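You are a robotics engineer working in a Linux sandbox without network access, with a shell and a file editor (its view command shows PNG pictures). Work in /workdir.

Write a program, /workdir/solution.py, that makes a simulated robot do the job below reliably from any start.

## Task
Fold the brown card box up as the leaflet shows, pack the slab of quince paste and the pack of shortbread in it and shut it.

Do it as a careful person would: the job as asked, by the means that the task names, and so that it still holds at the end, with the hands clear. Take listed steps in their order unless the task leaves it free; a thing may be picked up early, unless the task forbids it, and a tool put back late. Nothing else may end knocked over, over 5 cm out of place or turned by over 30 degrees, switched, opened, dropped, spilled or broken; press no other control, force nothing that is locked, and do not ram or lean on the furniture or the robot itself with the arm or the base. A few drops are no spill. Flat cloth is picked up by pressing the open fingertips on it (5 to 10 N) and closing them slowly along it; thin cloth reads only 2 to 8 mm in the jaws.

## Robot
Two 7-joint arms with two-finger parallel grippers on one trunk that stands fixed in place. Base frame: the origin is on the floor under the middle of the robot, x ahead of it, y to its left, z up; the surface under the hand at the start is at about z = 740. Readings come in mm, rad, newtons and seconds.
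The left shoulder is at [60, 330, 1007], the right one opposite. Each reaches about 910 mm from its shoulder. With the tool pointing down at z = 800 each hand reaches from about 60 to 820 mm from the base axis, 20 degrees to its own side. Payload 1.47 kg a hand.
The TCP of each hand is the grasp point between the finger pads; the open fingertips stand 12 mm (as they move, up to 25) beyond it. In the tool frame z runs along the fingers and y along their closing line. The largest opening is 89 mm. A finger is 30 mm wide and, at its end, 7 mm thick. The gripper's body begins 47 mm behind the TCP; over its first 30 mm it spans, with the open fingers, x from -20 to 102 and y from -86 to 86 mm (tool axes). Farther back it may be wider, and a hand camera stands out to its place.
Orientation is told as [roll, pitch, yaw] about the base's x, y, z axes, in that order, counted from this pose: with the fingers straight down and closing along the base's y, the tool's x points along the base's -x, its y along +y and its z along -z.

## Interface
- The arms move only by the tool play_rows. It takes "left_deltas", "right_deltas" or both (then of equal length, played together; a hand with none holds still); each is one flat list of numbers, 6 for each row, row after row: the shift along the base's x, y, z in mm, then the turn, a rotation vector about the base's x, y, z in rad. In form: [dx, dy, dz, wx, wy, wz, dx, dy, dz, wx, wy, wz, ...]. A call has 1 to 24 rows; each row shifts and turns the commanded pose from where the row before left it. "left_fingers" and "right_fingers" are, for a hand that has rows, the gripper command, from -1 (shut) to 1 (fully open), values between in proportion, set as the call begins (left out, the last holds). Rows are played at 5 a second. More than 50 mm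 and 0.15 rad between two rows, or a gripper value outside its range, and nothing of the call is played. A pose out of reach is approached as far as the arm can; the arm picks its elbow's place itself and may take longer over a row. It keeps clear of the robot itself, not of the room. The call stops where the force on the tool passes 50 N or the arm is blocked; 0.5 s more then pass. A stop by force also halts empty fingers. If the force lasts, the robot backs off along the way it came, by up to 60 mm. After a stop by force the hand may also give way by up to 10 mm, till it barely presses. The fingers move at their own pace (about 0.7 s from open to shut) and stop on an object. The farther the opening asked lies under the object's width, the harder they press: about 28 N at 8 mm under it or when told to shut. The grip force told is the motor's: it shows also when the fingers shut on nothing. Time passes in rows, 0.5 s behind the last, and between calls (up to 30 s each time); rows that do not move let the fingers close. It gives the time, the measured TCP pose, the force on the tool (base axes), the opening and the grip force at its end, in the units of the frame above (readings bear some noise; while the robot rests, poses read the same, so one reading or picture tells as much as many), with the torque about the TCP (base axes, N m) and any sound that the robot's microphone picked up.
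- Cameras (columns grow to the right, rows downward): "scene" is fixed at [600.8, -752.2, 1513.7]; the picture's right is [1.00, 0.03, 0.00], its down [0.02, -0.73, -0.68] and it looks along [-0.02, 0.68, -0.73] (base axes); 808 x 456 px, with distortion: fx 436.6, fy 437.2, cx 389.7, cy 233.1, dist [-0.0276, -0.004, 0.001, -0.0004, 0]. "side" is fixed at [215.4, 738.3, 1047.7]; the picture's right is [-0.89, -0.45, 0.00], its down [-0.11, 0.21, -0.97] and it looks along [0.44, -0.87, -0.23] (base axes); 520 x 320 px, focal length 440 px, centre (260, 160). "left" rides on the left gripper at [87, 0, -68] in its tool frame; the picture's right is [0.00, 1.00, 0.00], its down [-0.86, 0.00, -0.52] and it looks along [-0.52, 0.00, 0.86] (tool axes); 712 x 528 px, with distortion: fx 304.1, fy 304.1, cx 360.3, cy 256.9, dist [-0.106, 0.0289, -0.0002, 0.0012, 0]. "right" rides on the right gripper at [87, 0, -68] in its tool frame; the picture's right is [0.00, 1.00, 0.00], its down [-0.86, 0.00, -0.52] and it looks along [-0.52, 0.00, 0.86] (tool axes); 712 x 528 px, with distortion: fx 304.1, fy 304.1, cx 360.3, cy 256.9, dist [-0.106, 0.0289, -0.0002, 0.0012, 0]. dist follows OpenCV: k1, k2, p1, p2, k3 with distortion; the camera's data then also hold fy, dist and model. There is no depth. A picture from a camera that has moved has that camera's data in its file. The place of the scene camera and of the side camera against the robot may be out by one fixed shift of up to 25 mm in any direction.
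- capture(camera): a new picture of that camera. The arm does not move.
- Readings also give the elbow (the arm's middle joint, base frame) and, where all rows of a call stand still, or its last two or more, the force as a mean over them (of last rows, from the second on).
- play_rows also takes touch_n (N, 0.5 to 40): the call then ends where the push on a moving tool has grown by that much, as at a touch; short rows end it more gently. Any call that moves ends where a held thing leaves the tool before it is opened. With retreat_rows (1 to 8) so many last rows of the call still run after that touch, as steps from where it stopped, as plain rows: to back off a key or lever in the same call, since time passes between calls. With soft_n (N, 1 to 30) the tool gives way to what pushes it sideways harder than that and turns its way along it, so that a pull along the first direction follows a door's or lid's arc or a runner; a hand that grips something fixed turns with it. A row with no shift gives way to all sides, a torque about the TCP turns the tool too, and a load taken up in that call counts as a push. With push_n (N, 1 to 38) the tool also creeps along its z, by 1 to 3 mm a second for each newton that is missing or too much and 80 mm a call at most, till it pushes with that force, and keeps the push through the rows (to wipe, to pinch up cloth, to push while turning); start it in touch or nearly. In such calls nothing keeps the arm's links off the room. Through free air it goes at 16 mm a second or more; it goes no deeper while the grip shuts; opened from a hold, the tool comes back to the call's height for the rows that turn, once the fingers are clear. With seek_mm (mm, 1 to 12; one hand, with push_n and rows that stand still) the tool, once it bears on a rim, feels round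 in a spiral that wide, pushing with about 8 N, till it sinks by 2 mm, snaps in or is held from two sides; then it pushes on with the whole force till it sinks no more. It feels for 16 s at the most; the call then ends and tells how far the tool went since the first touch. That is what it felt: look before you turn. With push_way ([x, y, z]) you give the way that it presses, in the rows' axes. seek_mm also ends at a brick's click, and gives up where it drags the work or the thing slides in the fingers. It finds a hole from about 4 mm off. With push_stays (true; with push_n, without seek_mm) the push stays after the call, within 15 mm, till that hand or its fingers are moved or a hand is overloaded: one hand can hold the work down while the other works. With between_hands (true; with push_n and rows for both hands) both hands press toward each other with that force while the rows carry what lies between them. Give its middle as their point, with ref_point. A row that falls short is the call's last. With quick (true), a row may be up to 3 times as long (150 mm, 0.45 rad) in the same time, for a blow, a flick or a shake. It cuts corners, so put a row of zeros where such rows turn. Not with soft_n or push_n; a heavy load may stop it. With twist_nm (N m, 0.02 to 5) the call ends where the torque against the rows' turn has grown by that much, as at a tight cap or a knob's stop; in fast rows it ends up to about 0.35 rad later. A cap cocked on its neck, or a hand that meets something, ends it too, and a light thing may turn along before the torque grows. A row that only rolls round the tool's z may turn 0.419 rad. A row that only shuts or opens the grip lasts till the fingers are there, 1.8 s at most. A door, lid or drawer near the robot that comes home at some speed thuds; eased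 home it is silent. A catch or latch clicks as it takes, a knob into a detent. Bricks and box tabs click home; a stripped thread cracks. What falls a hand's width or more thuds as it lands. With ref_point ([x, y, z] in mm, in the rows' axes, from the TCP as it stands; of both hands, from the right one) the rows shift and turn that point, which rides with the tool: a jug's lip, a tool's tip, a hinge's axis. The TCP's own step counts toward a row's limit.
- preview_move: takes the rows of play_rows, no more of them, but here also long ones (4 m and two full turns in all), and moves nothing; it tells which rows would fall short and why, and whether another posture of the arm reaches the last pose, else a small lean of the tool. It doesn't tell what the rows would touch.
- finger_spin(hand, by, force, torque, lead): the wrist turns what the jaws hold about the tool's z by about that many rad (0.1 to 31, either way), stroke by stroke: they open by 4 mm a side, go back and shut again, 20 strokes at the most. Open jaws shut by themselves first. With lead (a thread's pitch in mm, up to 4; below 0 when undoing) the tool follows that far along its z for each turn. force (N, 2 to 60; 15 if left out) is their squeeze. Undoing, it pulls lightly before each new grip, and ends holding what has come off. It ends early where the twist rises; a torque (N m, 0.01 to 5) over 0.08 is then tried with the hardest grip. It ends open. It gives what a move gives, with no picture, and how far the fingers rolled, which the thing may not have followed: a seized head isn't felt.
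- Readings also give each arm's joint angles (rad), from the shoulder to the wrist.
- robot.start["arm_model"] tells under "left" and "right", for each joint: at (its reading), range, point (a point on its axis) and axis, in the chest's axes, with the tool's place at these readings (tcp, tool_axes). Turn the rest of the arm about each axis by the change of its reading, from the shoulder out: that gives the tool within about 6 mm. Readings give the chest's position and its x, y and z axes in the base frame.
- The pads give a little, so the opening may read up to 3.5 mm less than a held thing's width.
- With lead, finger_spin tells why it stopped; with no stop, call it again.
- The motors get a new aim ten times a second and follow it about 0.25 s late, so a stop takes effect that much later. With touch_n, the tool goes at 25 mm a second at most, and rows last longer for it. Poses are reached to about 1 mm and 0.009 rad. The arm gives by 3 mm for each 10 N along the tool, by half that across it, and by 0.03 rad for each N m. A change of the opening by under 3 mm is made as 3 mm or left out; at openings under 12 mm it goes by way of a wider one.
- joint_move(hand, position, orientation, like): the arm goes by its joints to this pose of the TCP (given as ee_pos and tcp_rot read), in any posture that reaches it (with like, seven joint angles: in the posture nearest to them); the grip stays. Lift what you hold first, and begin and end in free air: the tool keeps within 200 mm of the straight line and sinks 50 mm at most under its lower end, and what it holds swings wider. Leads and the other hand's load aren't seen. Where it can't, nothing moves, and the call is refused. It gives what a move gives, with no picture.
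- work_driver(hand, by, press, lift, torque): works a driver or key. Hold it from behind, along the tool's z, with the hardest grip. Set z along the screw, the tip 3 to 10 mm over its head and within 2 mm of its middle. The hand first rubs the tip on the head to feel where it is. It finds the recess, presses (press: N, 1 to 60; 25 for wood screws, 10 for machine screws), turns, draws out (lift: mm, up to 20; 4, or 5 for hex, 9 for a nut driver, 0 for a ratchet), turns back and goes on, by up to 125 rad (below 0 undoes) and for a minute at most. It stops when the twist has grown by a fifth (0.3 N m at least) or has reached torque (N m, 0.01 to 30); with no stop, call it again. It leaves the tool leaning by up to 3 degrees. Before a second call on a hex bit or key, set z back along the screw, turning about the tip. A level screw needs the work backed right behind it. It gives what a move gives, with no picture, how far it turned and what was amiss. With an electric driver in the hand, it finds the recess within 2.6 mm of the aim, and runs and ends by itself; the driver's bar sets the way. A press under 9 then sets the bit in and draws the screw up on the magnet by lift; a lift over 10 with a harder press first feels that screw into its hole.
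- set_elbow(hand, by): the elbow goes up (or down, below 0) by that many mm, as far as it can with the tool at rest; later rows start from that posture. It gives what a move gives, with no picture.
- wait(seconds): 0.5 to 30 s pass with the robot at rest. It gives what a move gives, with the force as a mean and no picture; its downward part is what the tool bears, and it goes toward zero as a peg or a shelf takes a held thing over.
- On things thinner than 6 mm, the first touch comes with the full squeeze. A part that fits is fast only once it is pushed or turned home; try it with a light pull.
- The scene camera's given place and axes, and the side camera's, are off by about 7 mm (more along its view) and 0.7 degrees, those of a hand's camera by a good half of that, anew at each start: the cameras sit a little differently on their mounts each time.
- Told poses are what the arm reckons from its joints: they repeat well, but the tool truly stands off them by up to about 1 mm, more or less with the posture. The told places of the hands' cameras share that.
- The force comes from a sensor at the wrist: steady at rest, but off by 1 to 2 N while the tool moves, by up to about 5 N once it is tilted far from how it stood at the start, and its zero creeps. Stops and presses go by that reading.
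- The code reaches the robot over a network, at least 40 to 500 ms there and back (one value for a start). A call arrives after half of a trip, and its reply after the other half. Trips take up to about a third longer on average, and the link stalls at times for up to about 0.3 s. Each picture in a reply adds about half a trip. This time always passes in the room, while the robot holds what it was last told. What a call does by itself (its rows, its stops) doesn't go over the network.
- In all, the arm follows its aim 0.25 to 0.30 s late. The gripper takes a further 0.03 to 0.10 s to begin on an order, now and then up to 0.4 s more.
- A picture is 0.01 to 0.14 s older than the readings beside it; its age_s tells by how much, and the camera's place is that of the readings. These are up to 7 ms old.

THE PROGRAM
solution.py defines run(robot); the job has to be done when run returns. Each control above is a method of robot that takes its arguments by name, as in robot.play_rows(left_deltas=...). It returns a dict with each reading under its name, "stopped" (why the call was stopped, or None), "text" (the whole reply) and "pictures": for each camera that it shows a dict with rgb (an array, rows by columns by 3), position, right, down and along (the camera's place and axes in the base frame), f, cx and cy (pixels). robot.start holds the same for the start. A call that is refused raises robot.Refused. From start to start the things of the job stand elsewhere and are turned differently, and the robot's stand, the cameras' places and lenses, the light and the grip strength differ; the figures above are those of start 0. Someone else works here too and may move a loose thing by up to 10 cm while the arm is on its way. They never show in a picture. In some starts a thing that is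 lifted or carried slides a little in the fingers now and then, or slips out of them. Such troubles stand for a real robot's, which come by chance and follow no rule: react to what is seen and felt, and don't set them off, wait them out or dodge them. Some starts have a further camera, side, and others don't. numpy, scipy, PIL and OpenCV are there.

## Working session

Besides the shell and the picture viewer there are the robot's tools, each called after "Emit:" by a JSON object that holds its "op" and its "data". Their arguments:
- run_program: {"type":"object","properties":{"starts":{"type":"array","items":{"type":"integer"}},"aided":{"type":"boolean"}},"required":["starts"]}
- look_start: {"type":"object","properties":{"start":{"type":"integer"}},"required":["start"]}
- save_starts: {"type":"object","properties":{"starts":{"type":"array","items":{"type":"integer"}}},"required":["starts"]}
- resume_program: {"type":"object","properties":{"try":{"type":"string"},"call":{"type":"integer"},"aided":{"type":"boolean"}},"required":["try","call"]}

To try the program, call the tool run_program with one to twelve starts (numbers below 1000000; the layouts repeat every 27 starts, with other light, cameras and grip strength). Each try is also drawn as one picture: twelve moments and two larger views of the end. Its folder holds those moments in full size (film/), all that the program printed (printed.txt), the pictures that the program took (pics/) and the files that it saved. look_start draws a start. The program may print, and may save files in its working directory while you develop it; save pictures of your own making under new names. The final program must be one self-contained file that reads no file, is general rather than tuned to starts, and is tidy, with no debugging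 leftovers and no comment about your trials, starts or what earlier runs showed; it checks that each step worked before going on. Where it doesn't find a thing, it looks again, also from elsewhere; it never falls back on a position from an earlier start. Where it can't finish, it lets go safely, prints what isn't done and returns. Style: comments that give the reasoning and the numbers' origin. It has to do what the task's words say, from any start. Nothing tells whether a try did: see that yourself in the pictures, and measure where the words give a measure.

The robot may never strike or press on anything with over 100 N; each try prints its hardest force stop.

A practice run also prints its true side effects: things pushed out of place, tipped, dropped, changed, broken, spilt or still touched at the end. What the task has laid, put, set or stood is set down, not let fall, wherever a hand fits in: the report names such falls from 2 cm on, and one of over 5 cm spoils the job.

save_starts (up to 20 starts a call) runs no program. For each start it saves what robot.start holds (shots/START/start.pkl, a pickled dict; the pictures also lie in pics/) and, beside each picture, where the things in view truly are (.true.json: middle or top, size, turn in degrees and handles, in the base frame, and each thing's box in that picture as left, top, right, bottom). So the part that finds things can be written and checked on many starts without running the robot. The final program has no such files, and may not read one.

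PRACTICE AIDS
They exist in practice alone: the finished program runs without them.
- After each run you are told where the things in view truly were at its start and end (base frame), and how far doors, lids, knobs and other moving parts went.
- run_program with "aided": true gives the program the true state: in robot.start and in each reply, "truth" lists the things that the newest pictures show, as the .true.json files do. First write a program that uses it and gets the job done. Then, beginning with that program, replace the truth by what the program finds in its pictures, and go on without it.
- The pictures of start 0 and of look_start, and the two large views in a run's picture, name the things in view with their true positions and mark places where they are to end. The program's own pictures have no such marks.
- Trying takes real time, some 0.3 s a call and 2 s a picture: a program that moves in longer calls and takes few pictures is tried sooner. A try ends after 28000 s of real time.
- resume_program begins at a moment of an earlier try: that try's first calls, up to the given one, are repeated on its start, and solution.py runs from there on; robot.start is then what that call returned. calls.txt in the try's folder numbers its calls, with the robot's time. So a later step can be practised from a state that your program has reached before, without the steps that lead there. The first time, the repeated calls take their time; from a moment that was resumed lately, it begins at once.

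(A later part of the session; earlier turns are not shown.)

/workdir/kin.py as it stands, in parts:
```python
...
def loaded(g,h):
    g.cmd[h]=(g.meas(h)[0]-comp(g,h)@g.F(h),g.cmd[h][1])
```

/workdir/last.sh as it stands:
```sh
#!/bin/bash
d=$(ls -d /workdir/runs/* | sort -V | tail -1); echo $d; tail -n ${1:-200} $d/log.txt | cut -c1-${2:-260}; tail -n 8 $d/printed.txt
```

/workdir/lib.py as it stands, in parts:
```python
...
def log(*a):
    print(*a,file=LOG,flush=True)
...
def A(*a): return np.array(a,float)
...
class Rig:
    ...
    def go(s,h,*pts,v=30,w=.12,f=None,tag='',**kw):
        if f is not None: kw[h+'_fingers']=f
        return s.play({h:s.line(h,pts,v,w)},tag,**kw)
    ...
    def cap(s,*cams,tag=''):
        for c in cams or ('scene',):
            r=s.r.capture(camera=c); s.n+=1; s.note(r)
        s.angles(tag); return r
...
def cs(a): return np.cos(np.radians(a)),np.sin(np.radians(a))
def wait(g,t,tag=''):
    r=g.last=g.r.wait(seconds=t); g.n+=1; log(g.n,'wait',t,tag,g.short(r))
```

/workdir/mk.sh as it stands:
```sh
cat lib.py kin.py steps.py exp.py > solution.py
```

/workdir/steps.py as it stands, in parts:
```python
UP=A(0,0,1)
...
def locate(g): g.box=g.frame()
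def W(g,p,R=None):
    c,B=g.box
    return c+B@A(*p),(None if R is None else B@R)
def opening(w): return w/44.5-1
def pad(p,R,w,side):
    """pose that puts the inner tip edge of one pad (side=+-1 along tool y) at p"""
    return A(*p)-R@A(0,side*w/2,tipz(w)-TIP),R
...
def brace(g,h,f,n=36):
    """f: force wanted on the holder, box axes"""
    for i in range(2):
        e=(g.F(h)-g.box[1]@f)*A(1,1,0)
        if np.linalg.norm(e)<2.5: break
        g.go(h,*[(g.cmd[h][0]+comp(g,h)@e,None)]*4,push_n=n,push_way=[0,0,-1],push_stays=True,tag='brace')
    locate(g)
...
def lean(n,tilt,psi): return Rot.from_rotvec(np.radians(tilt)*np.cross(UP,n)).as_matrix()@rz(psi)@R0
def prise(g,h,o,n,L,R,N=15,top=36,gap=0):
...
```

Emit:
{"op": "run_program", "data": {"starts": [17], "aided": true}}

```text
start 17: the program ran to its end; ended at 322 s after 101 calls; force stops 0; side effects: treat box is still touched; treat box left back ear is still touched; picture: runs/022_start17/film.png
truly, at the start (base frame, mm): brown card box middle [559.0, -123.0, 741.0], turned 1.0 degrees; slab of quince paste middle [694.0, -493.0, 748.0], turned 51.0 degrees; brown card box inside top [559.0, -121.0, 743.0], turned 1.0 degrees; pack of shortbread middle [600.0, 328.0, 748.0], turned 31.0 degrees; brown card box left lid wing middle [450.0, 101.0, 741.0], turned to 0.0 degrees (shut 90.0, open 0.0); brown card box lid middle [553.0, 100.0, 741.0], turned to 0.0 degrees (shut 90.0, open 0.0); brown card box left back ear middle [442.0, -14.0, 741.0], turned to 0.0 degrees (shut 90.0, open 0.0); brown card box back wall middle [556.0, -9.0, 741.0], turned to -0.0 degrees (shut 90.0, open 0.0); brown card box lid flap middle [551.0, 204.0, 741.0], turned to 0.0 degrees (shut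 90.0, open 0.0); brown card box left front ear middle [448.0, -239.0, 741.0], turned to -0.0 degrees (shut 90.0, open 0.0); brown card box left side middle [445.0, -126.0, 741.0], turned to -0.0 degrees (shut 90.0, open 0.0); brown card box right lid wing middle [657.0, 106.0, 741.0], turned to 0.0 degrees (shut 90.0, open 0.0); brown card box front wall middle [562.0, -237.0, 741.0], turned to -0.0 degrees (shut 90.0, open 0.0); brown card box wall top middle [563.0, -268.0, 741.0], turned to -0.0 degrees (shut 90.0, open 0.0); brown card box right back ear middle [670.0, -8.0, 741.0], turned to 0.0 degrees (shut 90.0, open 0.0); brown card box inner wall middle [564.0, -299.0, 741.0], turned to -0.0 degrees (shut 90.0, open 0.0)
truly, at the end (base frame, mm): brown card box middle [558.0, -123.0, 741.0], turned 1.0 degrees; slab of quince paste middle [694.0, -493.0, 748.0], turned 51.0 degrees; brown card box inside top [558.0, -121.0, 743.0], turned 1.0 degrees; pack of shortbread middle [600.0, 328.0, 748.0], turned 31.0 degrees; brown card box back wall middle [555.0, -9.0, 741.0], turned to 0.3 degrees (shut 90.0, open 0.0); brown card box left back ear middle [494.0, -41.0, 773.0], turned to 88.6 degrees (shut 90.0, open 0.0); brown card box right back ear middle [617.0, -37.0, 773.0], turned to 87.9 degrees (shut 90.0, open 0.0); brown card box inner wall middle [561.0, -266.0, 769.0], turned to 92.5 degrees (shut 90.0, open 0.0); brown card box left side middle [467.0, -125.0, 769.0], turned to 81.6 degrees (shut 90.0, open 0.0); brown card box right side middle [649.0, -120.0, 769.0], turned to 81.0 degrees (shut 90.0, open 0.0); brown card box right front ear middle [622.0, -207.0, 773.0], turned to 85.2 degrees (shut 90.0, open 0.0); brown card box left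 front ear middle [498.0, -210.0, 773.0], turned to 84.7 degrees (shut 90.0, open 0.0); brown card box front wall middle [561.0, -237.0, 742.0], turned to -0.0 degrees (shut 90.0, open 0.0); brown card box wall top middle [562.0, -268.0, 742.0], turned to 8.7 degrees (shut 90.0, open 0.0); brown card box lid middle [552.0, 100.0, 742.0], turned to -0.3 degrees (shut 90.0, open 0.0); brown card box left lid wing middle [449.0, 101.0, 742.0], turned to 0.2 degrees (shut 90.0, open 0.0)
truly, parts that move: brown card box left lid wing turns from 90 (shut) to 0 (open) degrees: 0 at the start, 0 to 0.2 on the way, 0.2 at the end; brown card box lid turns from 90 (shut) to 0 (open) degrees: 0 at the start, -0.4 to 0.6 on the way, -0.3 at the end; brown card box left back ear turns from 90 (shut) to 0 (open) degrees: 0 at the start, -25 to 150 on the way, 88.6 at the end; brown card box back wall turns from 90 (shut) to 0 (open) degrees: -0 at the start, -0.4 to 1.9 on the way, 0.3 at the end; brown card box lid flap turns from 90 (shut) to 0 (open) degrees: 0 at the start, 0 to 0.2 on the way, 0.2 at the end; brown card box left front ear turns from 90 (shut) to 0 (open) degrees: -0 at the start, -25.1 to 143.3 on the way, 84.7 at the end; brown card box left side turns from 90 (shut) to 0 (open) degrees: -0 at the start, -0 to 145.3 on the way, 81.6 at the end; brown card box right lid wing turns from 90 (shut) to 0 (open) degrees: 0 at the start, 0 to 0.1 on the way, 0.1 at the end
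```

```bash
cd /workdir && ./last.sh 100 | sed 's/| [0-9-]* [0-9-]* 74[0-9] /|/'
```

```text
/workdir/runs/022_start17
1 jm right 0.0 [-0.0, -0.0, -0.2, 2.0, 0.0, 1.1, 1.4] 
2 jm left 0.0 [0.1, -0.0, -0.1, 2.1, -0.0, 1.1, 1.6] 
   ANG  [559.0, -123.0, 741.0] 1.0 0 {}
5 |y1 t0 
7  l(-0 45 8) F(-0 -0 1) w40 TOUCH 
8 hold l(-2 44 7) F(-3 -0 35) w44  
9 brace l(-1 44 7) F(-6 -0 36) w44  
12 table lF(-5 -0 36) r(103 -45 -10) F(-0 -0 1) w89 TOUCH 
13 edge lF(-5 -0 36) r(97 -45 -9) F(4 1 0) w89  |y1 t0 
14 push lF(-6 0 37) r(96 -46 -9) F(12 -1 1) w89  |y1 t0 
15 lift lF(-7 0 37) r(81 -47 24) F(10 -2 4) w89  |y1 t0 RS=40
16 free lF(-6 0 37) r(103 -45 25) F(-0 -0 0) w89  |y1 t0 RS=15
17 brace l(-2 45 7) F(-2 0 35) w44  
18 set lF(-3 0 35) r(105 -45 -8) F(-1 0 0) w89  
19 fold lF(-2 0 35) r(44 -45 36) F(3 0 0) w89  |y1 t0 RS=88
20 over lF(-3 -0 35) r(10 -45 21) F(2 -0 8) w89  |y1 t0 RBE=-3 RFE=-3 RS=137
21 wait 12  |y1 t0 RBE=-8 RFE=-8 RS=138
22 done lF(-2 -0 35) r(65 -45 91) F(-1 0 0) w89  |y1 t0 RS=82
23 brace l(-3 45 7) F(3 1 36) w45  
24 brace l(-4 44 6) F(5 1 36) w46  
27 table lF(5 1 36) r(-104 -46 -9) F(-0 -0 0) w89 TOUCH |y1 t0 RS=82
28 edge lF(5 1 36) r(-96 -45 -9) F(-1 1 0) w89  
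29 push lF(6 0 35) r(-95 -46 -9) F(-13 -2 0) w89  |y1 t0 LS=2 RS=82
30 lift lF(6 0 35) r(-79 -47 25) F(-12 -3 5) w89  |y1 t0 LS=41 RS=82
31 free lF(5 1 36) r(-100 -46 26) F(-0 0 -0) w89  |y1 t0 LS=16 RS=82
32 brace l(-4 44 6) F(2 -0 36) w44  
33 set lF(2 0 37) r(-105 -45 -8) F(0 0 -0) w89  
34 fold lF(2 0 36) r(-44 -45 34) F(-4 1 -1) w89  |y1 t0 LS=86 RS=82
35 over lF(3 -0 36) r(-6 -45 17) F(-9 -2 11) w89  |y1 t0 LBE=-14 LFE=-14 LS=143 RS=82
36 wait 12  |y1 t0 LBE=-25 LFE=-25 LS=145 RS=82
37 done lF(3 0 36) r(-66 -45 92) F(-0 -0 -0) w89  |y1 t0 LBE=-11 LFE=-11 LS=131 RS=82
38 free l(-7 45 33) F(-0 0 -0) w40 STOP row 7 (left hand): the held thing left the tool; the commanded pose i |y1 t0 LBE=-11 LFE=-11 LS=86 RS=82
39 free+ l(-4 44 95) F(-0 -0 -0) w40  
42  l(1 234 8) F(-0 -0 1) w40 TOUCH 
43 hold l(-0 234 7) F(-0 -1 25) w42  |y1 t0 LBE=-11 LFE=-11 LS=86 RS=82
44 |y1 t0 LBE=-11 LFE=-11 LS=86 RS?82
46 |y1 t0 LBE=-11 LS=87 RS?82
47 ear lF(-0 -1 25) r(-49 -88 28) F(-0 -1 0) w10  |y1 t0 LBE=-11 LFE=80 LS=88 RS?82
48 ear lF(-1 -1 25) r(-68 -50 28) F(0 -0 -0) w10  |y1 t0 LBE=-11 LFE=143 LS=81 RS?82
49 wait 12  
50 |y1 t0 LBE?-11 LFE=85 LS=81 RS?82
51 done lF(-1 -1 25) r(-48 -87 88) F(-0 -0 0) w24  |y1 t0 LBE=-11 LFE=85 LS=81 RS?82
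52 |y1 t0 LBE=-11 LFE?85 LS?81 RS=82
53 |y1 t0 LBE?-11 LFE=85 LS?81 RS=82
54 |y1 t0 LBE?-11 LFE=85 LS?81 RFE=4 RS=84
55 ear lF(-1 -1 25) r(49 -88 28) F(0 -1 0) w9  |y1 t0 LBE?-11 LFE=85 LS?81 RFE=80 RS=88
56 ear lF(-1 -1 24) r(67 -49 28) F(-1 1 -0) w10  |y1 t0 LBE?-11 LFE=85 LS?81 RFE=143 RS=80
57 wait 12  
58 |y1 t0 LBE?-11 LFE=85 LS?81 RFE=85 RS=80
59 done lF(-1 -1 24) r(49 -87 88) F(-0 -0 0) w25  
60 |y1 t0 LBE=-11 LFE=85 LS=81 RFE=85 RS=80
62 |y1 t0 LBE=-11 LFE=85 LS=81 RBE=5 RFE=85 RS=86
63 ear lF(-1 -1 25) r(49 85 28) F(-0 1 0) w8  |y1 t0 LBE=-11 LFE=85 LS=81 RBE=84 RFE=85 RS=87
64 ear lF(-1 -1 25) r(72 48 28) F(-4 -0 1) w11  |y2 t2 BW=2 LBE=-11 LFE=85 LS=81 RBE=150 RFE=85 RS=82
65 wait 12  |y2 t2 BW=2 LBE=-11 LFE=85 LS=81 RBE=150 RFE=85 RS=83
66  lF(-1 -0 25) r(58 58 28) F(-1 -0 -0) w8 STOP row 8 (right hand): the held thing left the tool; the commanded pose  |y2 t0 LBE=-11 LFE=85 LS=81 RBE=125 RFE=85 RS=82
67 + lF(-1 -1 25) r(49 87 28) F(-0 0 -0) w8  |y2 t0 LBE=-11 LFE=85 LS=81 RBE=88 RFE=85 RS=81
68 done lF(-1 -0 25) r(49 86 87) F(-1 0 -0) w24  
71 |y2 t0 LFE=85 LS=86 RBE=88 RFE=85 RS=81
72 ear lF(-1 -0 24) r(-48 85 29) F(-0 1 -0) w9  |y2 t0 LBE=84 LFE=85 LS=88 RBE=88 RFE=85 RS=81
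73 ear lF(-2 -0 25) r(-71 48 29) F(4 0 -0) w12  |y1 t1 LBE=150 LFE=85 LS=82 RBE=88 RFE=85 RS=81
74 wait 12  
75  lF(-1 -0 25) r(-65 52 28) F(-0 0 0) w9 STOP row 5 (right hand): the held thing left the tool; the commanded pose  |y1 t0 LBE=138 LFE=85 LS=82 RBE=88 RFE=85 RS=81
76 + lF(-1 -0 25) r(-48 87 28) F(-0 0 -0) w9  |y1 t0 LBE=89 LFE=85 LS=81 RBE=88 RFE=85 RS=81
77 done lF(-1 0 25) r(-50 86 87) F(0 -0 -0) w25  |y1 t0 LBE=89 LFE=85 LS=81 RBE=88 RFE=85 RS=81
78 |y1 t0 LBE=89 LFE=85 LS?81 RBE=88 RFE=85 RS?81
79 free l(-1 235 38) F(0 -0 -0) w40 STOP row 6 (left hand): the held thing left the tool; the commanded pose i |y1 t0 LBE=89 LFE=85 LS?81 RBE=88 RFE=85 RS?81
80 free+ l(-1 235 97) F(0 -0 -0) w40  
81 |y1 t0 LBE=89 LFE=85 LS=81 RBE=88 RFE=85 RS=81
83  l(-0 49 9) F(0 -1 0) w0 TOUCH |y1 t0 LBE=89 LFE=85 LS=81 RBE=88 RFE=85 RS=81
84 hold l(-0 49 9) F(2 -1 34) w0  |y1 t0 LBE=88 LFE=85 LS=81 RBE=88 RFE=85 RS=81
   ANG  [558.0, -123.0, 741.0] 1.0 0 {'left back ear': 88.4, 'left front ear': 84.8, 'left side': 81.2, 'right back ear': 87.9, 'right front ear': 85.2, 'right side': 81.0}
87 brace l(-0 49 9) F(0 6 36) w0  |y1 t0 LBE=89 LFE=85 LS=81 RBE=88 RFE=85 RS=81
90 table lF(1 6 35) r(-1 -162 -9) F(-1 0 2) w89 TOUCH 
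91 edge lF(0 6 35) r(-0 -156 -9) F(0 -4 -0) w89  
92 push lF(0 6 35) r(0 -156 -10) F(0 -12 0) w89  
93 lift lF(0 6 35) r(1 -146 23) F(-1 -10 3) w89  |y1 t0 IW=15 LBE=89 LFE=85 LS=81 RBE=88 RFE=85 RS=81 WT=19
94 free lF(-0 7 36) r(0 -165 24) F(-0 0 0) w89  |y1 t0 LBE=89 LFE=85 LS=81 RBE=88 RFE=85 RS=81 WT=4
95 brace l(-0 49 9) F(-0 2 36) w0  
96 set lF(-0 2 36) r(1 -164 -7) F(-0 0 0) w89  
97 fold lF(-1 3 36) r(0 -105 32) F(-0 -4 1) w89  |y1 t0 FW=10 IW=55 LBE=89 LFE=85 LS=82 RBE=88 RFE=85 RS=81 WT=21
98 over lF(-0 3 36) r(0 -61 0) F(-1 -2 4) w89  |y1 t0 IW=154 LBE=89 LFE=85 LS=82 RBE=88 RFE=85 RS=81 WT=19
99 wait 12  
100 done lF(0 2 35) r(-1 -125 90) F(-0 -0 0) w89  |y1 t0 IW=92 LBE=89 LFE=85 LS=82 RBE=88 RFE=85 RS=81 WT=9
   ANG  [558.0, -123.0, 741.0] 1.0 0 {'left back ear': 88.6, 'left front ear': 84.7, 'left side': 81.6, 'wall top': 8.7, 'right back ear': 87.9, 'inner wall': 92.5, 'right front ear': 85.2, 'right side': 81.0}
```

```bash
cd /workdir && cat > exp.py <<'E'
def run(robot):
    g=Rig(robot); locate(g); loaded(g,'left'); h='right'
    n=A(0,-1,0); o=A(0,-86.6,0); L=63.5
    R=lean(n,4,180); side=np.sign(R[:,1]@n)
    P=lambda d,z,t=4,w=89:W(g,*pad(o+d*n+z*UP,lean(n,t,180),w,side))
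    arc=lambda a,r,dz=0,t=4,w=89:P(r*cs(a)[0]+1.5*cs(a)[1],1.5+r*cs(a)[1]-1.5*cs(a)[0]+dz,t,w)
    brace(g,'left',-7*n)
    prise(g,h,o,n,L,R,14)
    brace(g,'left',-2*n)
    g.go(h,P(L+8,30),P(L+8,2),v=10,tag='set')
    g.go(h,*[arc(a,L-2,-10) for a in range(12,46,4)],v=7,tag='fold')
    g.go(h,P(.4*L,.55*L,12),v=7,tag='fold')
    g.go(h,P(1.5,45,28),v=7,tag='up'); g.cap('side')
    g.go(h,P(1.5,45,28,42),f=opening(42),tag='narrow')
    g.go(h,P(1.5,45,10,42),v=5,w=.05,tag='untilt')
    g.go(h,P(1.5,35,0,42),v=3,w=.05,tag='down')
    g.go(h,P(1.5,22,0,42),v=3,w=.05,tag='down'); g.cap('side')
    for w in(30,20,14,8):
        g.go(h,P(1.5,22,0,w),f=opening(w),tag='close')
    g.cap('side')
E
sh mk.sh
```

```text
(no output)
```

Emit:
{"op": "resume_program", "data": {"try": "022_start17", "call": 101, "aided": true}}

```text
start 17: the program ran to its end; ended at 361 s after 24 calls; force stops 0; side effects: treat box is still touched; treat box front is still touched; treat box inner is still touched; picture: runs/023_start17/film.png
truly, at the start (base frame, mm): brown card box middle [559.0, -123.0, 741.0], turned 1.0 degrees; slab of quince paste middle [694.0, -493.0, 748.0], turned 51.0 degrees; brown card box inside top [559.0, -121.0, 743.0], turned 1.0 degrees; pack of shortbread middle [600.0, 328.0, 748.0], turned 31.0 degrees; brown card box left lid wing middle [450.0, 101.0, 741.0], turned to 0.0 degrees (shut 90.0, open 0.0); brown card box lid middle [553.0, 100.0, 741.0], turned to 0.0 degrees (shut 90.0, open 0.0); brown card box left back ear middle [442.0, -14.0, 741.0], turned to 0.0 degrees (shut 90.0, open 0.0); brown card box back wall middle [556.0, -9.0, 741.0], turned to -0.0 degrees (shut 90.0, open 0.0); brown card box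 lid flap middle [551.0, 204.0, 741.0], turned to 0.0 degrees (shut 90.0, open 0.0); brown card box left front ear middle [448.0, -239.0, 741.0], turned to -0.0 degrees (shut 90.0, open 0.0); brown card box left side middle [445.0, -126.0, 741.0], turned to -0.0 degrees (shut 90.0, open 0.0); brown card box right lid wing middle [657.0, 106.0, 741.0], turned to 0.0 degrees (shut 90.0, open 0.0); brown card box front wall middle [562.0, -237.0, 741.0], turned to -0.0 degrees (shut 90.0, open 0.0); brown card box wall top middle [563.0, -268.0, 741.0], turned to -0.0 degrees (shut 90.0, open 0.0); brown card box right back ear middle [670.0, -8.0, 741.0], turned to 0.0 degrees (shut 90.0, open 0.0); brown card box inner wall middle [564.0, -299.0, 741.0], turned to -0.0 degrees (shut 90.0, open 0.0)
truly, at the end (base frame, mm): brown card box middle [558.0, -123.0, 741.0], turned 2.0 degrees; slab of quince paste middle [694.0, -493.0, 748.0], turned 51.0 degrees; brown card box inside top [558.0, -121.0, 743.0], turned 2.0 degrees; pack of shortbread middle [600.0, 328.0, 748.0], turned 31.0 degrees; brown card box wall top middle [560.0, -207.0, 799.0], turned to 36.5 degrees (shut 90.0, open 0.0); brown card box inner wall middle [560.0, -196.0, 776.0], turned to 123.3 degrees (shut 90.0, open 0.0); brown card box front wall middle [560.0, -210.0, 769.0], turned to 90.1 degrees (shut 90.0, open 0.0); brown card box back wall middle [555.0, -9.0, 742.0], turned to 0.4 degrees (shut 90.0, open 0.0); brown card box right front ear middle [619.0, -205.0, 771.0], turned to 89.7 degrees (shut 90.0, open 0.0); brown card box left back ear middle [497.0, -41.0, 771.0], turned to 88.7 degrees (shut 90.0, open 0.0); brown card box right back ear middle [615.0, -37.0, 771.0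], turned to 87.8 degrees (shut 90.0, open 0.0); brown card box left front ear middle [501.0, -208.0, 771.0], turned to 89.7 degrees (shut 90.0, open 0.0); brown card box left side middle [470.0, -125.0, 769.0], turned to 86.5 degrees (shut 90.0, open 0.0); brown card box right side middle [646.0, -121.0, 769.0], turned to 86.5 degrees (shut 90.0, open 0.0); brown card box lid middle [552.0, 100.0, 742.0], turned to -0.4 degrees (shut 90.0, open 0.0); brown card box left lid wing middle [448.0, 101.0, 742.0], turned to 0.1 degrees (shut 90.0, open 0.0)
truly, parts that move: brown card box left lid wing turns from 90 (shut) to 0 (open) degrees: 0 at the start, 0 to 0.2 on the way, 0.1 at the end; brown card box lid turns from 90 (shut) to 0 (open) degrees: 0 at the start, -0.4 to 0.6 on the way, -0.4 at the end; brown card box left back ear turns from 90 (shut) to 0 (open) degrees: 0 at the start, -25 to 150 on the way, 88.7 at the end; brown card box back wall turns from 90 (shut) to 0 (open) degrees: -0 at the start, -0.4 to 1.9 on the way, 0.4 at the end; brown card box lid flap turns from 90 (shut) to 0 (open) degrees: 0 at the start, 0 to 0.2 on the way, 0.2 at the end; brown card box left front ear turns from 90 (shut) to 0 (open) degrees: -0 at the start, -25.1 to 143.3 on the way, 89.7 at the end; brown card box left side turns from 90 (shut) to 0 (open) degrees: -0 at the start, -0 to 145.3 on the way, 86.5 at the end; brown card box right lid wing turns from 90 (shut) to 0 (open) degrees: 0 at the start, 0 to 0.1 on the way, 0.1 at the end
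```

```bash
cd /workdir && ./last.sh 100 | sed 's/| [0-9-]* [0-9-]* 74[0-9] /|/'; d=$(ls -d runs/* | sort -V | tail -1); ls $d/pics
```

```text
/workdir/runs/023_start17
1 brace l(-0 49 9) F(0 6 36) w0  |y1 t0 IW=92 LBE=89 LFE=85 LS=82 RBE=88 RFE=85 RS=81 WT=9
4 table lF(0 6 35) r(-1 -112 -9) F(-0 -0 0) w89 TOUCH 
5 edge lF(0 6 35) r(0 -104 -9) F(-1 -3 1) w89  
6 push lF(-0 6 36) r(1 -104 -9) F(0 -13 0) w89  |y1 t0 IW=93 LBE=89 LFE=85 LS=82 RBE=88 RFE=85 RS=81 WT=9
7 lift lF(0 6 35) r(1 -87 31) F(-2 -10 6) w89  |y1 t0 FW=42 IW=93 LBE=89 LFE=85 LS=82 RBE=88 RFE=85 RS=81 WT=10
8 free lF(-0 7 36) r(1 -106 32) F(-0 -0 0) w89  |y1 t0 FW=16 IW=93 LBE=89 LFE=85 LS=82 RBE=88 RFE=85 RS=81 WT=8
9 brace l(-0 49 9) F(0 3 36) w0  
10 set lF(-0 3 36) r(0 -114 -8) F(-0 -1 0) w89  |y1 t0 FW=12 IW=96 LBE=89 LFE=85 LS=82 RBE=88 RFE=85 RS=81 WT=8
11 fold lF(0 3 36) r(0 -87 23) F(-0 -3 -0) w89  |y1 t0 FW=41 IW=93 LBE=89 LFE=85 LS=82 RBE=88 RFE=85 RS=81 WT=9
12 fold lF(0 3 36) r(1 -66 33) F(0 -3 1) w89  |y1 t0 FW=61 IW=93 LBE=89 LFE=85 LS=82 RBE=88 RFE=85 RS=81 WT=9
13 up lF(0 2 36) r(-1 -43 54) F(-1 -3 -1) w89  |y1 t0 FW=89 IW=93 LBE=89 LFE=89 LS=82 RBE=88 RFE=89 RS=81 WT=9
   ANG  [558.0, -123.0, 741.0] 1.0 0 {'left back ear': 88.8, 'right back ear': 87.8, 'inner wall': 92.8, 'left side': 81.7, 'right side': 80.6, 'right front ear': 89.4, 'left front ear': 89.4, 'front wall': 88.9, 'wall top': 8.7}
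15 narrow lF(-0 2 36) r(0 -70 54) F(-1 -3 -1) w43  |y1 t0 FW=87 IW=93 LBE=89 LFE=89 LS=82 RBE=88 RFE=89 RS=81 WT=9
16 untilt lF(-0 2 36) r(0 -68 48) F(-1 -3 1) w40  |y1 t0 FW=91 IW=98 LBE=89 LFE=91 LS=82 RBE=88 RFE=91 RS=81 WT=9
17 down lF(-0 2 36) r(2 -66 40) F(-2 -2 10) w44  |y2 t0 FW=90 IW=107 LBE=89 LFE=91 LS=82 RBE=88 RFE=91 RS=82 WT=12
18 down lF(-0 2 35) r(3 -66 32) F(-5 -3 18) w47  |y2 t0 FW=90 IW=110 LBE=89 LFE=91 LS=83 RBE=88 RFE=91 RS=83 WT=16
   ANG  [558.0, -123.0, 741.0] 2.0 0 {'left back ear': 88.8, 'right back ear': 87.8, 'inner wall': 110.3, 'left side': 83.0, 'right side': 83.0, 'right front ear': 91.0, 'left front ear': 91.0, 'front wall': 90.5, 'wall top': 17.2}
20 close lF(-1 2 35) r(3 -71 31) F(-4 -2 14) w35  |y2 t0 FW=90 IW=114 LBE=89 LFE=90 LS=84 RBE=88 RFE=90 RS=84 WT=22
21 close lF(-1 2 35) r(3 -73 31) F(-3 1 13) w31  |y2 t0 FW=90 IW=117 LBE=89 LFE=90 LS=85 RBE=88 RFE=90 RS=85 WT=24
22 close lF(-2 3 36) r(3 -75 31) F(-3 3 12) w26  |y2 t0 FW=90 IW=118 LBE=89 LFE=90 LS=85 RBE=88 RFE=90 RS=85 WT=28
23 close lF(-1 3 35) r(3 -78 30) F(-0 4 9) w21  |y2 t0 FW=90 IW=121 LBE=89 LFE=90 LS=86 RBE=88 RFE=90 RS=86 WT=34
   ANG  [558.0, -123.0, 741.0] 2.0 0 {'left back ear': 88.7, 'right back ear': 87.8, 'inner wall': 122.3, 'left side': 86.3, 'right side': 86.3, 'right front ear': 89.6, 'left front ear': 89.6, 'front wall': 90.0, 'wall top': 35.1}
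132_side.json
132_side.png
147_side.json
147_side.png
152_side.json
152_side.png
158_side.json
158_side.png
```

```bash
cd /workdir && d=runs/023_start17/pics; python3 - <<'E'
from PIL import Image
d='/workdir/runs/023_start17/pics/'
ims=[Image.open(d+f'{k}_side.png').crop((120,60,400,260)).resize((560,400),Image.LANCZOS) for k in(132,147,152,158)]
M=Image.new('RGB',(1120,800))
for i,m in enumerate(ims): M.paste(m,(i%2*560,i//2*400))
M.save('/workdir/pics/m.png')
E
```

```text
(no output)
```

View /workdir/pics/m.png

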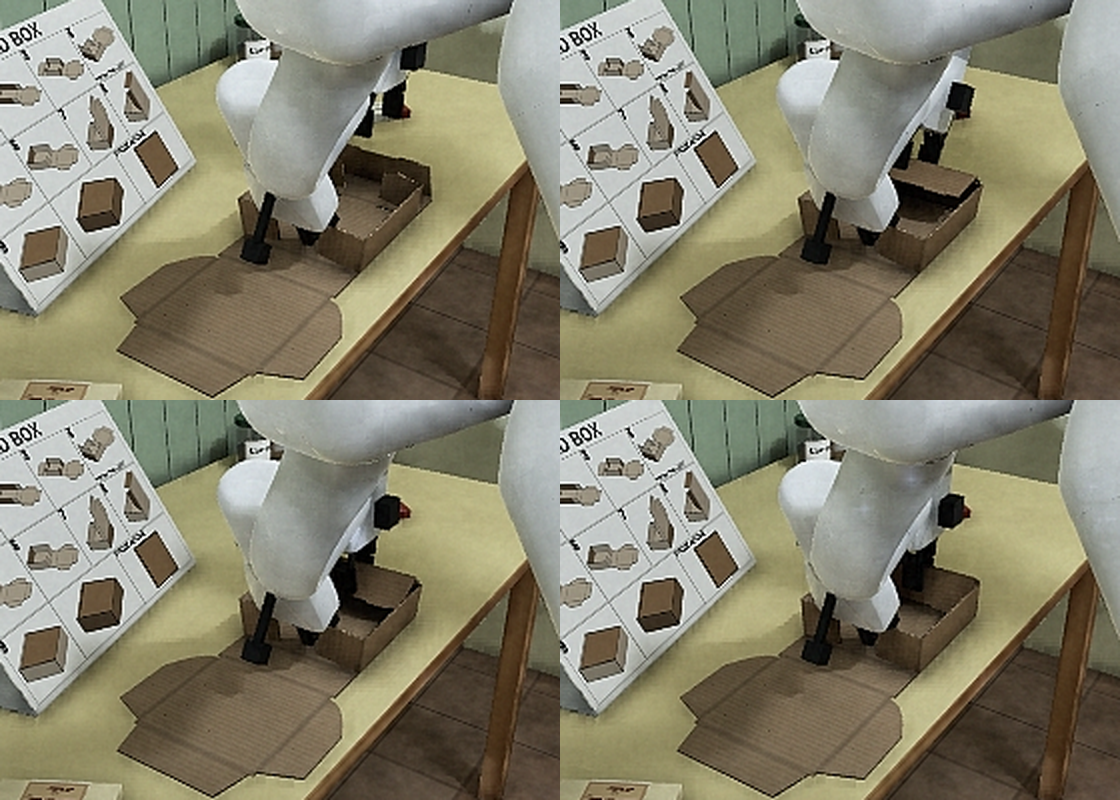

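```bash
cd /workdir && cat > exp.py <<'E'
def run(robot):
    g=Rig(robot); locate(g); loaded(g,'left'); h='right'; loaded(g,h)
    n=A(0,-1,0); o=A(0,-86.6,0)
    P=lambda d,z,t=4,w=89:W(g,*pad(o+d*n+z*UP,lean(n,t,180),w,np.sign(lean(n,t,180)[:,1]@n)))
    for i in range(4):
        g.go(h,*[P(1.5,14-4*i,0,10)]*10,f=-1,tag='close'); log(g.last['right_finger_force'])
    g.cap('side')
    g.go(h,*[P(1.5,18,0,10)]*5,f=opening(40),tag='open')
    g.go(h,P(1.5,80,0,10),tag='up')
    g.cap('side','right')
E
sh mk.sh; tail -1 runs/023_start17/calls.txt
```

```text
125 360.6 s capture
```

Emit:
{"op": "resume_program", "data": {"try": "023_start17", "call": 125, "aided": true}}

```text
start 17: the program ran to its end; ended at 376 s after 9 calls; force stops 0; side effects: treat box is still touched; picture: runs/024_start17/film.png
truly, at the start (base frame, mm): brown card box middle [559.0, -123.0, 741.0], turned 1.0 degrees; slab of quince paste middle [694.0, -493.0, 748.0], turned 51.0 degrees; brown card box inside top [559.0, -121.0, 743.0], turned 1.0 degrees; pack of shortbread middle [600.0, 328.0, 748.0], turned 31.0 degrees; brown card box left lid wing middle [450.0, 101.0, 741.0], turned to 0.0 degrees (shut 90.0, open 0.0); brown card box lid middle [553.0, 100.0, 741.0], turned to 0.0 degrees (shut 90.0, open 0.0); brown card box left back ear middle [442.0, -14.0, 741.0], turned to 0.0 degrees (shut 90.0, open 0.0); brown card box back wall middle [556.0, -9.0, 741.0], turned to -0.0 degrees (shut 90.0, open 0.0); brown card box lid flap middle [551.0, 204.0, 741.0], turned to 0.0 degrees (shut 90.0, open 0.0); brown card box left front ear middle [448.0, -239.0, 741.0], turned to -0.0 degrees (shut 90.0, open 0.0); brown card box left side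 middle [445.0, -126.0, 741.0], turned to -0.0 degrees (shut 90.0, open 0.0); brown card box right lid wing middle [657.0, 106.0, 741.0], turned to 0.0 degrees (shut 90.0, open 0.0); brown card box front wall middle [562.0, -237.0, 741.0], turned to -0.0 degrees (shut 90.0, open 0.0); brown card box wall top middle [563.0, -268.0, 741.0], turned to -0.0 degrees (shut 90.0, open 0.0); brown card box right back ear middle [670.0, -8.0, 741.0], turned to 0.0 degrees (shut 90.0, open 0.0); brown card box inner wall middle [564.0, -299.0, 741.0], turned to -0.0 degrees (shut 90.0, open 0.0)
truly, at the end (base frame, mm): brown card box middle [558.0, -123.0, 741.0], turned 2.0 degrees; slab of quince paste middle [694.0, -493.0, 748.0], turned 51.0 degrees; brown card box inside top [558.0, -122.0, 743.0], turned 2.0 degrees; pack of shortbread middle [600.0, 328.0, 748.0], turned 31.0 degrees; brown card box inner wall middle [561.0, -218.0, 797.0], turned to 86.0 degrees (shut 90.0, open 0.0); brown card box back wall middle [555.0, -9.0, 742.0], turned to 0.5 degrees (shut 90.0, open 0.0); brown card box left back ear middle [497.0, -41.0, 770.0], turned to 88.7 degrees (shut 90.0, open 0.0); brown card box right back ear middle [615.0, -37.0, 771.0], turned to 87.8 degrees (shut 90.0, open 0.0); brown card box wall top middle [562.0, -244.0, 789.0], turned to 29.8 degrees (shut 90.0, open 0.0); brown card box front wall middle [562.0, -227.0, 763.0], turned to 52.5 degrees (shut 90.0, open 0.0); brown card box left front ear middle [503.0, -211.0, 770.0], turned to 85.2 degrees (shut 90.0, open 0.0); brown card box right front ear middle [620.0, -207.0, 771.0], turned to 84.5 degrees (shut 90.0, open 0.0); brown card box left side middle [471.0, -126.0, 769.0], turned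 to 87.1 degrees (shut 90.0, open 0.0); brown card box right side middle [647.0, -120.0, 769.0], turned to 86.1 degrees (shut 90.0, open 0.0); brown card box lid middle [551.0, 100.0, 742.0], turned to -0.6 degrees (shut 90.0, open 0.0); brown card box left lid wing middle [448.0, 100.0, 742.0], turned to 0.1 degrees (shut 90.0, open 0.0)
truly, parts that move: brown card box left lid wing turns from 90 (shut) to 0 (open) degrees: 0 at the start, 0 to 0.2 on the way, 0.1 at the end; brown card box lid turns from 90 (shut) to 0 (open) degrees: 0 at the start, -0.6 to 0 on the way, -0.6 at the end; brown card box left back ear turns from 90 (shut) to 0 (open) degrees: 0 at the start, 0 to 89.3 on the way, 88.7 at the end; brown card box back wall turns from 90 (shut) to 0 (open) degrees: -0 at the start, -0 to 0.5 on the way, 0.5 at the end; brown card box lid flap turns from 90 (shut) to 0 (open) degrees: 0 at the start, 0 to 0 on the way, 0 at the end; brown card box left front ear turns from 90 (shut) to 0 (open) degrees: -0 at the start, -0 to 91.3 on the way, 85.2 at the end; brown card box left side turns from 90 (shut) to 0 (open) degrees: -0 at the start, -0 to 87.9 on the way, 87.1 at the end; brown card box right lid wing turns from 90 (shut) to 0 (open) degrees: 0 at the start, 0 to 0 on the way, 0 at the end
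```

```bash
cd /workdir && ./last.sh 100 | sed 's/| [0-9-]* [0-9-]* 74[0-9] /|/'; d=$(ls -d runs/* | sort -V | tail -1); ls $d/pics
```

```text
/workdir/runs/024_start17
1 close lF(-1 2 35) r(3 -84 24) F(-5 -3 17) w9  |y2 t0 FW=90 IW=121 LBE=89 LFE=90 LS=88 RBE=88 RFE=90 RS=88 WT=59
17.4
2 close lF(-1 2 35) r(3 -84 23) F(-5 -3 21) w9  |y2 t0 FW=90 IW=120 LBE=89 LFE=90 LS=88 RBE=88 RFE=90 RS=88 WT=60
17.0
3 close lF(-1 2 35) r(4 -84 20) F(-6 -3 24) w9  |y2 t0 FW=90 IW=119 LBE=89 LFE=90 LS=88 RBE=88 RFE=90 RS=88 WT=60
27.6
4 close lF(-0 2 34) r(4 -84 20) F(-9 -4 31) w9  
27.6
   ANG  [558.0, -123.0, 741.0] 2.0 0 {'wall top': 60.3, 'inner wall': 119.2, 'front wall': 90.4, 'right front ear': 90.0, 'left back ear': 88.7, 'right back ear': 87.8, 'left front ear': 90.0, 'left side': 87.9, 'right side': 87.9}
6 open lF(-1 2 35) r(-0 -85 17) F(0 1 1) w40  |y2 t0 FW=90 IW=119 LBE=89 LFE=90 LS=88 RBE=88 RFE=90 RS=88 WT=39
7 up lF(-1 2 35) r(-1 -84 80) F(0 -0 0) w40  |y2 t0 FW=53 IW=86 LBE=89 LFE=85 LS=87 RBE=88 RFE=85 RS=86 WT=30
   ANG  [558.0, -123.0, 741.0] 2.0 0 {'wall top': 29.8, 'inner wall': 86.0, 'front wall': 52.5, 'back wall': 0.5, 'right front ear': 84.5, 'left back ear': 88.7, 'right back ear': 87.8, 'left front ear': 85.2, 'left side': 87.1, 'right side': 86.1, 'lid': -0.6
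160_side.json
160_side.png
165_side.json
165_side.png
168_side.json
168_side.png
169_right.json
169_right.png
```

```bash
cd /workdir
cat > /tmp/chain.py <<'E'
import numpy as np
from scipy.optimize import fsolve
L=np.array([55,7.1,52.]);k=np.array([12,11.4,11.4])
def M(a): return k*np.where(a<16.5,a,16.5+.02*(a-16.5))
for N in(6,7,8,10):
    x=np.array([1,1,1,.1]);print('N',N)
    for z in np.arange(2,60,1.):
        def f(x):
            a=x[:3];t=np.radians(np.cumsum(a));X=np.cumsum((L*np.cos(t))[::-1])[::-1];Z=np.cumsum((L*np.sin(t))[::-1])[::-1]
            return np.r_[N*Z+x[3]*X-M(a),Z[0]-z]
        x=fsolve(f,x)
        if z%8==0:
            a=x[:3];t=np.radians(np.cumsum(a));phi=np.degrees(np.arctan2(-x[3],N))
            print('  z',z,a.round(1),'fz %.1f beta %.0f dx %.1f'%(x[3],a.sum()-phi,114.1-(L*np.cos(t)).sum()))
E
python3 /tmp/chain.py
```

```text
N 6
  z 8.0 [2.  2.1 2. ] fz -0.2 beta 4 dx 0.3
  z 16.0 [4.1 4.2 4. ] fz -0.4 beta 8 dx 1.4
  z 24.0 [6.2 6.4 6. ] fz -0.6 beta 13 dx 3.2
  z 32.0 [8.3 8.6 8. ] fz -0.9 beta 17 dx 5.8
  z 40.0 [10.6 10.9 10.2] fz -1.1 beta 21 dx 9.2
  z 48.0 [13.  13.3 12.4] fz -1.3 beta 26 dx 13.6
  z 56.0 [15.5 15.9 14.8] fz -1.6 beta 32 dx 19.1
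N 7
  z 8.0 [1.9 2.3 2.2] fz -0.3 beta 4 dx 0.4
  z 16.0 [3.7 4.6 4.3] fz -0.6 beta 8 dx 1.5
  z 24.0 [5.6 7.  6.6] fz -0.9 beta 12 dx 3.3
  z 32.0 [7.6 9.4 8.9] fz -1.2 beta 16 dx 6.0
  z 40.0 [ 9.6 12.  11.3] fz -1.6 beta 20 dx 9.6
  z 48.0 [11.7 14.7 13.9] fz -2.0 beta 25 dx 14.2
  z 56.0 [13.2 16.5 15.6] fz -2.2 beta 28 dx 17.8
N 8
  z 8.0 [1.6 2.5 2.4] fz -0.4 beta 4 dx 0.4
  z 16.0 [3.3 5.  4.8] fz -0.8 beta 8 dx 1.5
  z 24.0 [5.  7.6 7.3] fz -1.2 beta 11 dx 3.5
  z 32.0 [ 6.7 10.4  9.9] fz -1.6 beta 15 dx 6.3
  z 40.0 [ 8.4 13.3 12.6] fz -2.1 beta 20 dx 10.2
  z 48.0 [10.2 16.5 15.7] fz -2.6 beta 24 dx 15.2
  z 56.0 [10.5 16.5 15.8] fz -2.7 beta 24 dx 15.5
N 10
  z 8.0 [1.1 3.1 3. ] fz -0.6 beta 4 dx 0.4
  z 16.0 [2.1 6.2 6.1] fz -1.2 beta 8 dx 1.7
  z 24.0 [3.2 9.5 9.3] fz -1.8 beta 12 dx 4.0
  z 32.0 [ 4.1 13.1 12.7] fz -2.5 beta 16 dx 7.4
  z 40.0 [ 4.9 16.5 16.1] fz -3.2 beta 20 dx 11.4
  z 48.0 [ 5.  16.5 16.2] fz -3.2 beta 20 dx 11.5
  z 56.0 [ 5.  16.5 16.2] fz -3.2 beta 20 dx 11.5/tmp/chain.py:11: RuntimeWarning: The iteration is not making good progress, as measured by the 
 improvement from the last ten iterations.
  x=fsolve(f,x)
/tmp/chain.py:11: RuntimeWarning: The iteration is not making good progress, as measured by the 
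 improvement from the last five Jacobian evaluations.
  x=fsolve(f,x)
```

```bash
cd /workdir && cat >> steps.py <<'E'
def front(g,h,holder):
    n=A(0,-1,0); o=A(0,-86.6,0); L=113.6
    def P(d,z,t=4,w=89,side=1):
        R=lean(n,t,180); return W(g,*pad(o+d*n+z*UP,R,w,side*np.sign(R[:,1]@n)))
    brace(g,holder,-6*n)
    prise(g,h,A(0,-146,0),n,54,lean(n,4,180),11,50)
    brace(g,holder,-2*n); nw=g.box[1]@n
    g.go(h,P(L+7,30),P(L+7,5),v=15); g.go(h,P(L+7,-3),touch_n=2,v=1,tag='table')
    g.go(h,*[g.cmd[h]]*6,push_n=4,push_way=list(-nw),tag='edge'); loaded(g,h)
    p0=g.cmd[h][0]
    g.go(h,*[(p0+UP*z-nw*(L-np.sqrt((L-4*min(1,z/40))**2-(z+4)**2)),None) for z in np.arange(4,65,4)],tag='lift2')
    g.go(h,P(65,75),P(40,80),v=8,tag='raise')
    g.go(h,P(3,85,0,30),v=8,f=opening(30),tag='raise')
    w=16
    g.go(h,P(8,85,0,w),P(8,48,0,w),v=8,f=opening(w),tag='fork')
    for A0,A1 in((85,50),(50,15)):
        pts=[]
        for a in np.linspace(A0,A1,10):
            pts.append(P(47*cs(a)[0]-1.5*cs(a)[1],1.5+47*cs(a)[1]+1.5*cs(a)[0],-25*(85-a)/70,w,-1))
        g.go(h,*pts,tag='bend')
    wait(g,10); g.cap('side')
    g.go(h,P(40,40,0,w,-1),v=5,tag='back')
    g.go(h,P(40,40,0,w,-1),f=opening(60),tag='open')
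    g.go(h,P(40,120,0,w,-1),v=10,tag='out')
E
cat > exp.py <<'E'
def run(robot):
    g=Rig(robot); locate(g); loaded(g,'left'); h='right'
    front(g,h,'left')
E
sh mk.sh
```

```text
(no output)
```

Emit:
{"op": "resume_program", "data": {"try": "022_start17", "call": 86, "aided": true}}

```text
start 17: the program ran to its end; ended at 333 s after 23 calls; force stops 0; side effects: treat box is still touched; treat box left back ear is still touched; picture: runs/025_start17/film.png
truly, at the start (base frame, mm): brown card box middle [559.0, -123.0, 741.0], turned 1.0 degrees; slab of quince paste middle [694.0, -493.0, 748.0], turned 51.0 degrees; brown card box inside top [559.0, -121.0, 743.0], turned 1.0 degrees; pack of shortbread middle [600.0, 328.0, 748.0], turned 31.0 degrees; brown card box left lid wing middle [450.0, 101.0, 741.0], turned to 0.0 degrees (shut 90.0, open 0.0); brown card box lid middle [553.0, 100.0, 741.0], turned to 0.0 degrees (shut 90.0, open 0.0); brown card box left back ear middle [442.0, -14.0, 741.0], turned to 0.0 degrees (shut 90.0, open 0.0); brown card box back wall middle [556.0, -9.0, 741.0], turned to -0.0 degrees (shut 90.0, open 0.0); brown card box lid flap middle [551.0, 204.0, 741.0], turned to 0.0 degrees (shut 90.0, open 0.0); brown card box left front ear middle [448.0, -239.0, 741.0], turned to -0.0 degrees (shut 90.0, open 0.0); brown card box left side middle [445.0, -126.0, 741.0], turned to -0.0 degrees (shut 90.0, open 0.0); brown card box right lid wing middle [657.0, 106.0, 741.0], turned to 0.0 degrees (shut 90.0, open 0.0); brown card box front wall middle [562.0, -237.0, 741.0], turned to -0.0 degrees (shut 90.0, open 0.0); brown card box wall top middle [563.0, -268.0, 741.0], turned to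 -0.0 degrees (shut 90.0, open 0.0); brown card box right back ear middle [670.0, -8.0, 741.0], turned to 0.0 degrees (shut 90.0, open 0.0); brown card box inner wall middle [564.0, -299.0, 741.0], turned to -0.0 degrees (shut 90.0, open 0.0)
truly, at the end (base frame, mm): brown card box middle [558.0, -123.0, 741.0], turned 1.0 degrees; slab of quince paste middle [694.0, -493.0, 748.0], turned 51.0 degrees; brown card box inside top [558.0, -122.0, 743.0], turned 1.0 degrees; pack of shortbread middle [600.0, 328.0, 748.0], turned 31.0 degrees; brown card box back wall middle [555.0, -9.0, 742.0], turned to 0.4 degrees (shut 90.0, open 0.0); brown card box left back ear middle [494.0, -41.0, 773.0], turned to 88.8 degrees (shut 90.0, open 0.0); brown card box right back ear middle [618.0, -38.0, 773.0], turned to 87.9 degrees (shut 90.0, open 0.0); brown card box inner wall middle [561.0, -260.0, 807.0], turned to 2.7 degrees (shut 90.0, open 0.0); brown card box left side middle [467.0, -126.0, 769.0], turned to 81.6 degrees (shut 90.0, open 0.0); brown card box wall top middle [561.0, -256.0, 776.0], turned to 43.8 degrees (shut 90.0, open 0.0); brown card box right side middle [649.0, -121.0, 769.0], turned to 80.5 degrees (shut 90.0, open 0.0); brown card box front wall middle [560.0, -233.0, 757.0], turned to 34.9 degrees (shut 90.0, open 0.0); brown card box right front ear middle [622.0, -207.0, 773.0], turned to 85.3 degrees (shut 90.0, open 0.0); brown card box left front ear middle [498.0, -211.0, 773.0], turned to 84.9 degrees (shut 90.0, open 0.0); brown card box lid middle [552.0, 100.0, 742.0], turned to -0.4 degrees (shut 90.0, open 0.0); brown card box left lid wing middle [449.0, 101.0, 742.0], turned to 0.2 degrees (shut 90.0, open 0.0)
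truly, parts that move: brown card box left lid wing turns from 90 (shut) to 0 (open) degrees: 0 at the start, 0 to 0.2 on the way, 0.2 at the end; brown card box lid turns from 90 (shut) to 0 (open) degrees: 0 at the start, -0.4 to 0.6 on the way, -0.4 at the end; brown card box left back ear turns from 90 (shut) to 0 (open) degrees: 0 at the start, -25 to 150 on the way, 88.8 at the end; brown card box back wall turns from 90 (shut) to 0 (open) degrees: -0 at the start, -0.4 to 1.9 on the way, 0.4 at the end; brown card box lid flap turns from 90 (shut) to 0 (open) degrees: 0 at the start, 0 to 0.2 on the way, 0.2 at the end; brown card box left front ear turns from 90 (shut) to 0 (open) degrees: -0 at the start, -25.1 to 143.3 on the way, 84.9 at the end; brown card box left side turns from 90 (shut) to 0 (open) degrees: -0 at the start, -0 to 145.3 on the way, 81.6 at the end; brown card box right lid wing turns from 90 (shut) to 0 (open) degrees: 0 at the start, 0 to 0.1 on the way, 0.1 at the end
```

```bash
cd /workdir && ./last.sh 100 | sed 's/| [0-9-]* [0-9-]* 74[0-9] /|/; s/[LR][BF]E.8[4-9] //g'; d=$(ls -d runs/* | sort -V | tail -1); ls $d/pics
```

```text
/workdir/runs/025_start17
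1 brace l(-0 49 9) F(-1 6 37) w0  |y1 t0 LS=81 RS=81
4 table lF(-0 5 36) r(-1 -161 -9) F(-0 -0 -0) w89 TOUCH 
5 edge lF(-1 6 37) r(0 -156 -10) F(-0 -3 1) w89  
6 push lF(-1 6 37) r(0 -156 -10) F(1 -11 0) w89  
7 lift lF(-1 6 36) r(1 -138 33) F(-1 -7 3) w89  |y1 t0 IW=15 LS=81 RS=81 WT=32
8 free lF(-1 6 36) r(0 -157 33) F(-1 -0 0) w89  |y1 t0 LS=81 RS=81 WT=10
9 brace l(-0 49 9) F(0 3 36) w0  
11 table lF(0 3 36) r(-0 -162 -9) F(-1 1 2) w89 TOUCH 
12 edge lF(0 3 36) r(1 -155 -9) F(0 -4 0) w89  |y1 t0 LS=81 RS=81 WT=11
13 lift2 lF(0 3 36) r(0 -123 54) F(-1 -2 -0) w89  |y1 t0 FW=23 IW=10 LS=81 RS=81 WT=27
14 raise lF(0 3 36) r(1 -83 71) F(-0 -3 2) w89  |y1 t0 FW=46 IW=12 LS=81 RS=81 WT=32
15 raise lF(0 2 36) r(0 -75 84) F(0 -1 -0) w30  |y1 t0 FW=80 IW=5 LS=81 RS=81 WT=20
16 fork lF(-0 3 36) r(-0 -88 48) F(0 -3 2) w17  |y1 t0 FW=82 IW=2 LS=81 RS=80 WT=14
17 bend lF(0 3 36) r(0 -123 41) F(-0 1 2) w17  |y1 t0 FW=53 IW=9 LS=82 RS=80 WT=27
18 bend lF(1 2 35) r(1 -140 21) F(1 -1 5) w16  |y1 t0 FW=18 IW=13 LS=82 RS=80 WT=75
19 wait 10  |y1 t0 FW=17 IW=11 LS=82 RS=80 WT=77
   ANG  [558.0, -123.0, 741.0] 1.0 0 {'left back ear': 88.8, 'right back ear': 87.9, 'left side': 81.5, 'right side': 80.5, 'left front ear': 84.9, 'right front ear': 85.3, 'inner wall': 11.4, 'front wall': 16.9, 'wall top': 76.7}
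21 back lF(-1 3 37) r(-0 -134 41) F(0 -0 0) w16  |y1 t0 FW=35 IW=3 LS=82 RS=80 WT=44
22 open lF(0 2 36) r(-0 -135 40) F(-0 -0 -0) w60  
23 out lF(1 2 35) r(0 -135 120) F(-0 0 -0) w60  
114_scene.json
114_scene.png
137_side.json
137_side.png
```

```bash
cd /workdir && cat >> steps.py <<'E'
def tuck(g,h):
    n=A(0,-1,0); o=A(0,-86.6,0)
    def P(d,z,t=4,w=89,side=1):
        R=lean(n,t,180); return W(g,*pad(o+d*n+z*UP,R,w,side*np.sign(R[:,1]@n)))
    w=42
    def tip(fw,rel,t,r=36,gap=0):
        T=fw+rel; e=1.5+gap
        return P(55*cs(fw)[0]+r*cs(T)[0]+e*cs(T)[1],1.5+55*cs(fw)[1]+r*cs(T)[1]-e*cs(T)[0],t,w,-1)
    g.go(h,(tip(35,45,40,gap=25)[0]+60*UP,tip(35,45,40)[1]),f=opening(w))
    g.go(h,tip(35,45,40,gap=25),tip(35,45,40),v=10,tag='behind')
    g.go(h,tip(60,52,40),tip(88,60,36),v=5,tag='up')
    g.go(h,tip(89,75,28),tip(90,90,20),v=3,tag='over')
    g.go(h,P(2,44,8,w),P(2,36,0,w),v=2,w=.04,tag='down')
    g.go(h,P(2,24,0,w),v=2,tag='down')
    for w in(30,20,14,9):
        g.go(h,P(2,22,0,w),f=opening(w),tag='close')
    g.go(h,P(2,22,0,w),f=opening(30),tag='open')
    g.go(h,P(2,90,0,w),tag='out')
E
cat > exp.py <<'E'
def run(robot):
    g=Rig(robot); locate(g); loaded(g,'left'); h='right'
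    tuck(g,h); g.cap('right','side')
E
sh mk.sh; tail -1 runs/025*/calls.txt
```

```text
109 332.5 s play_rows
```

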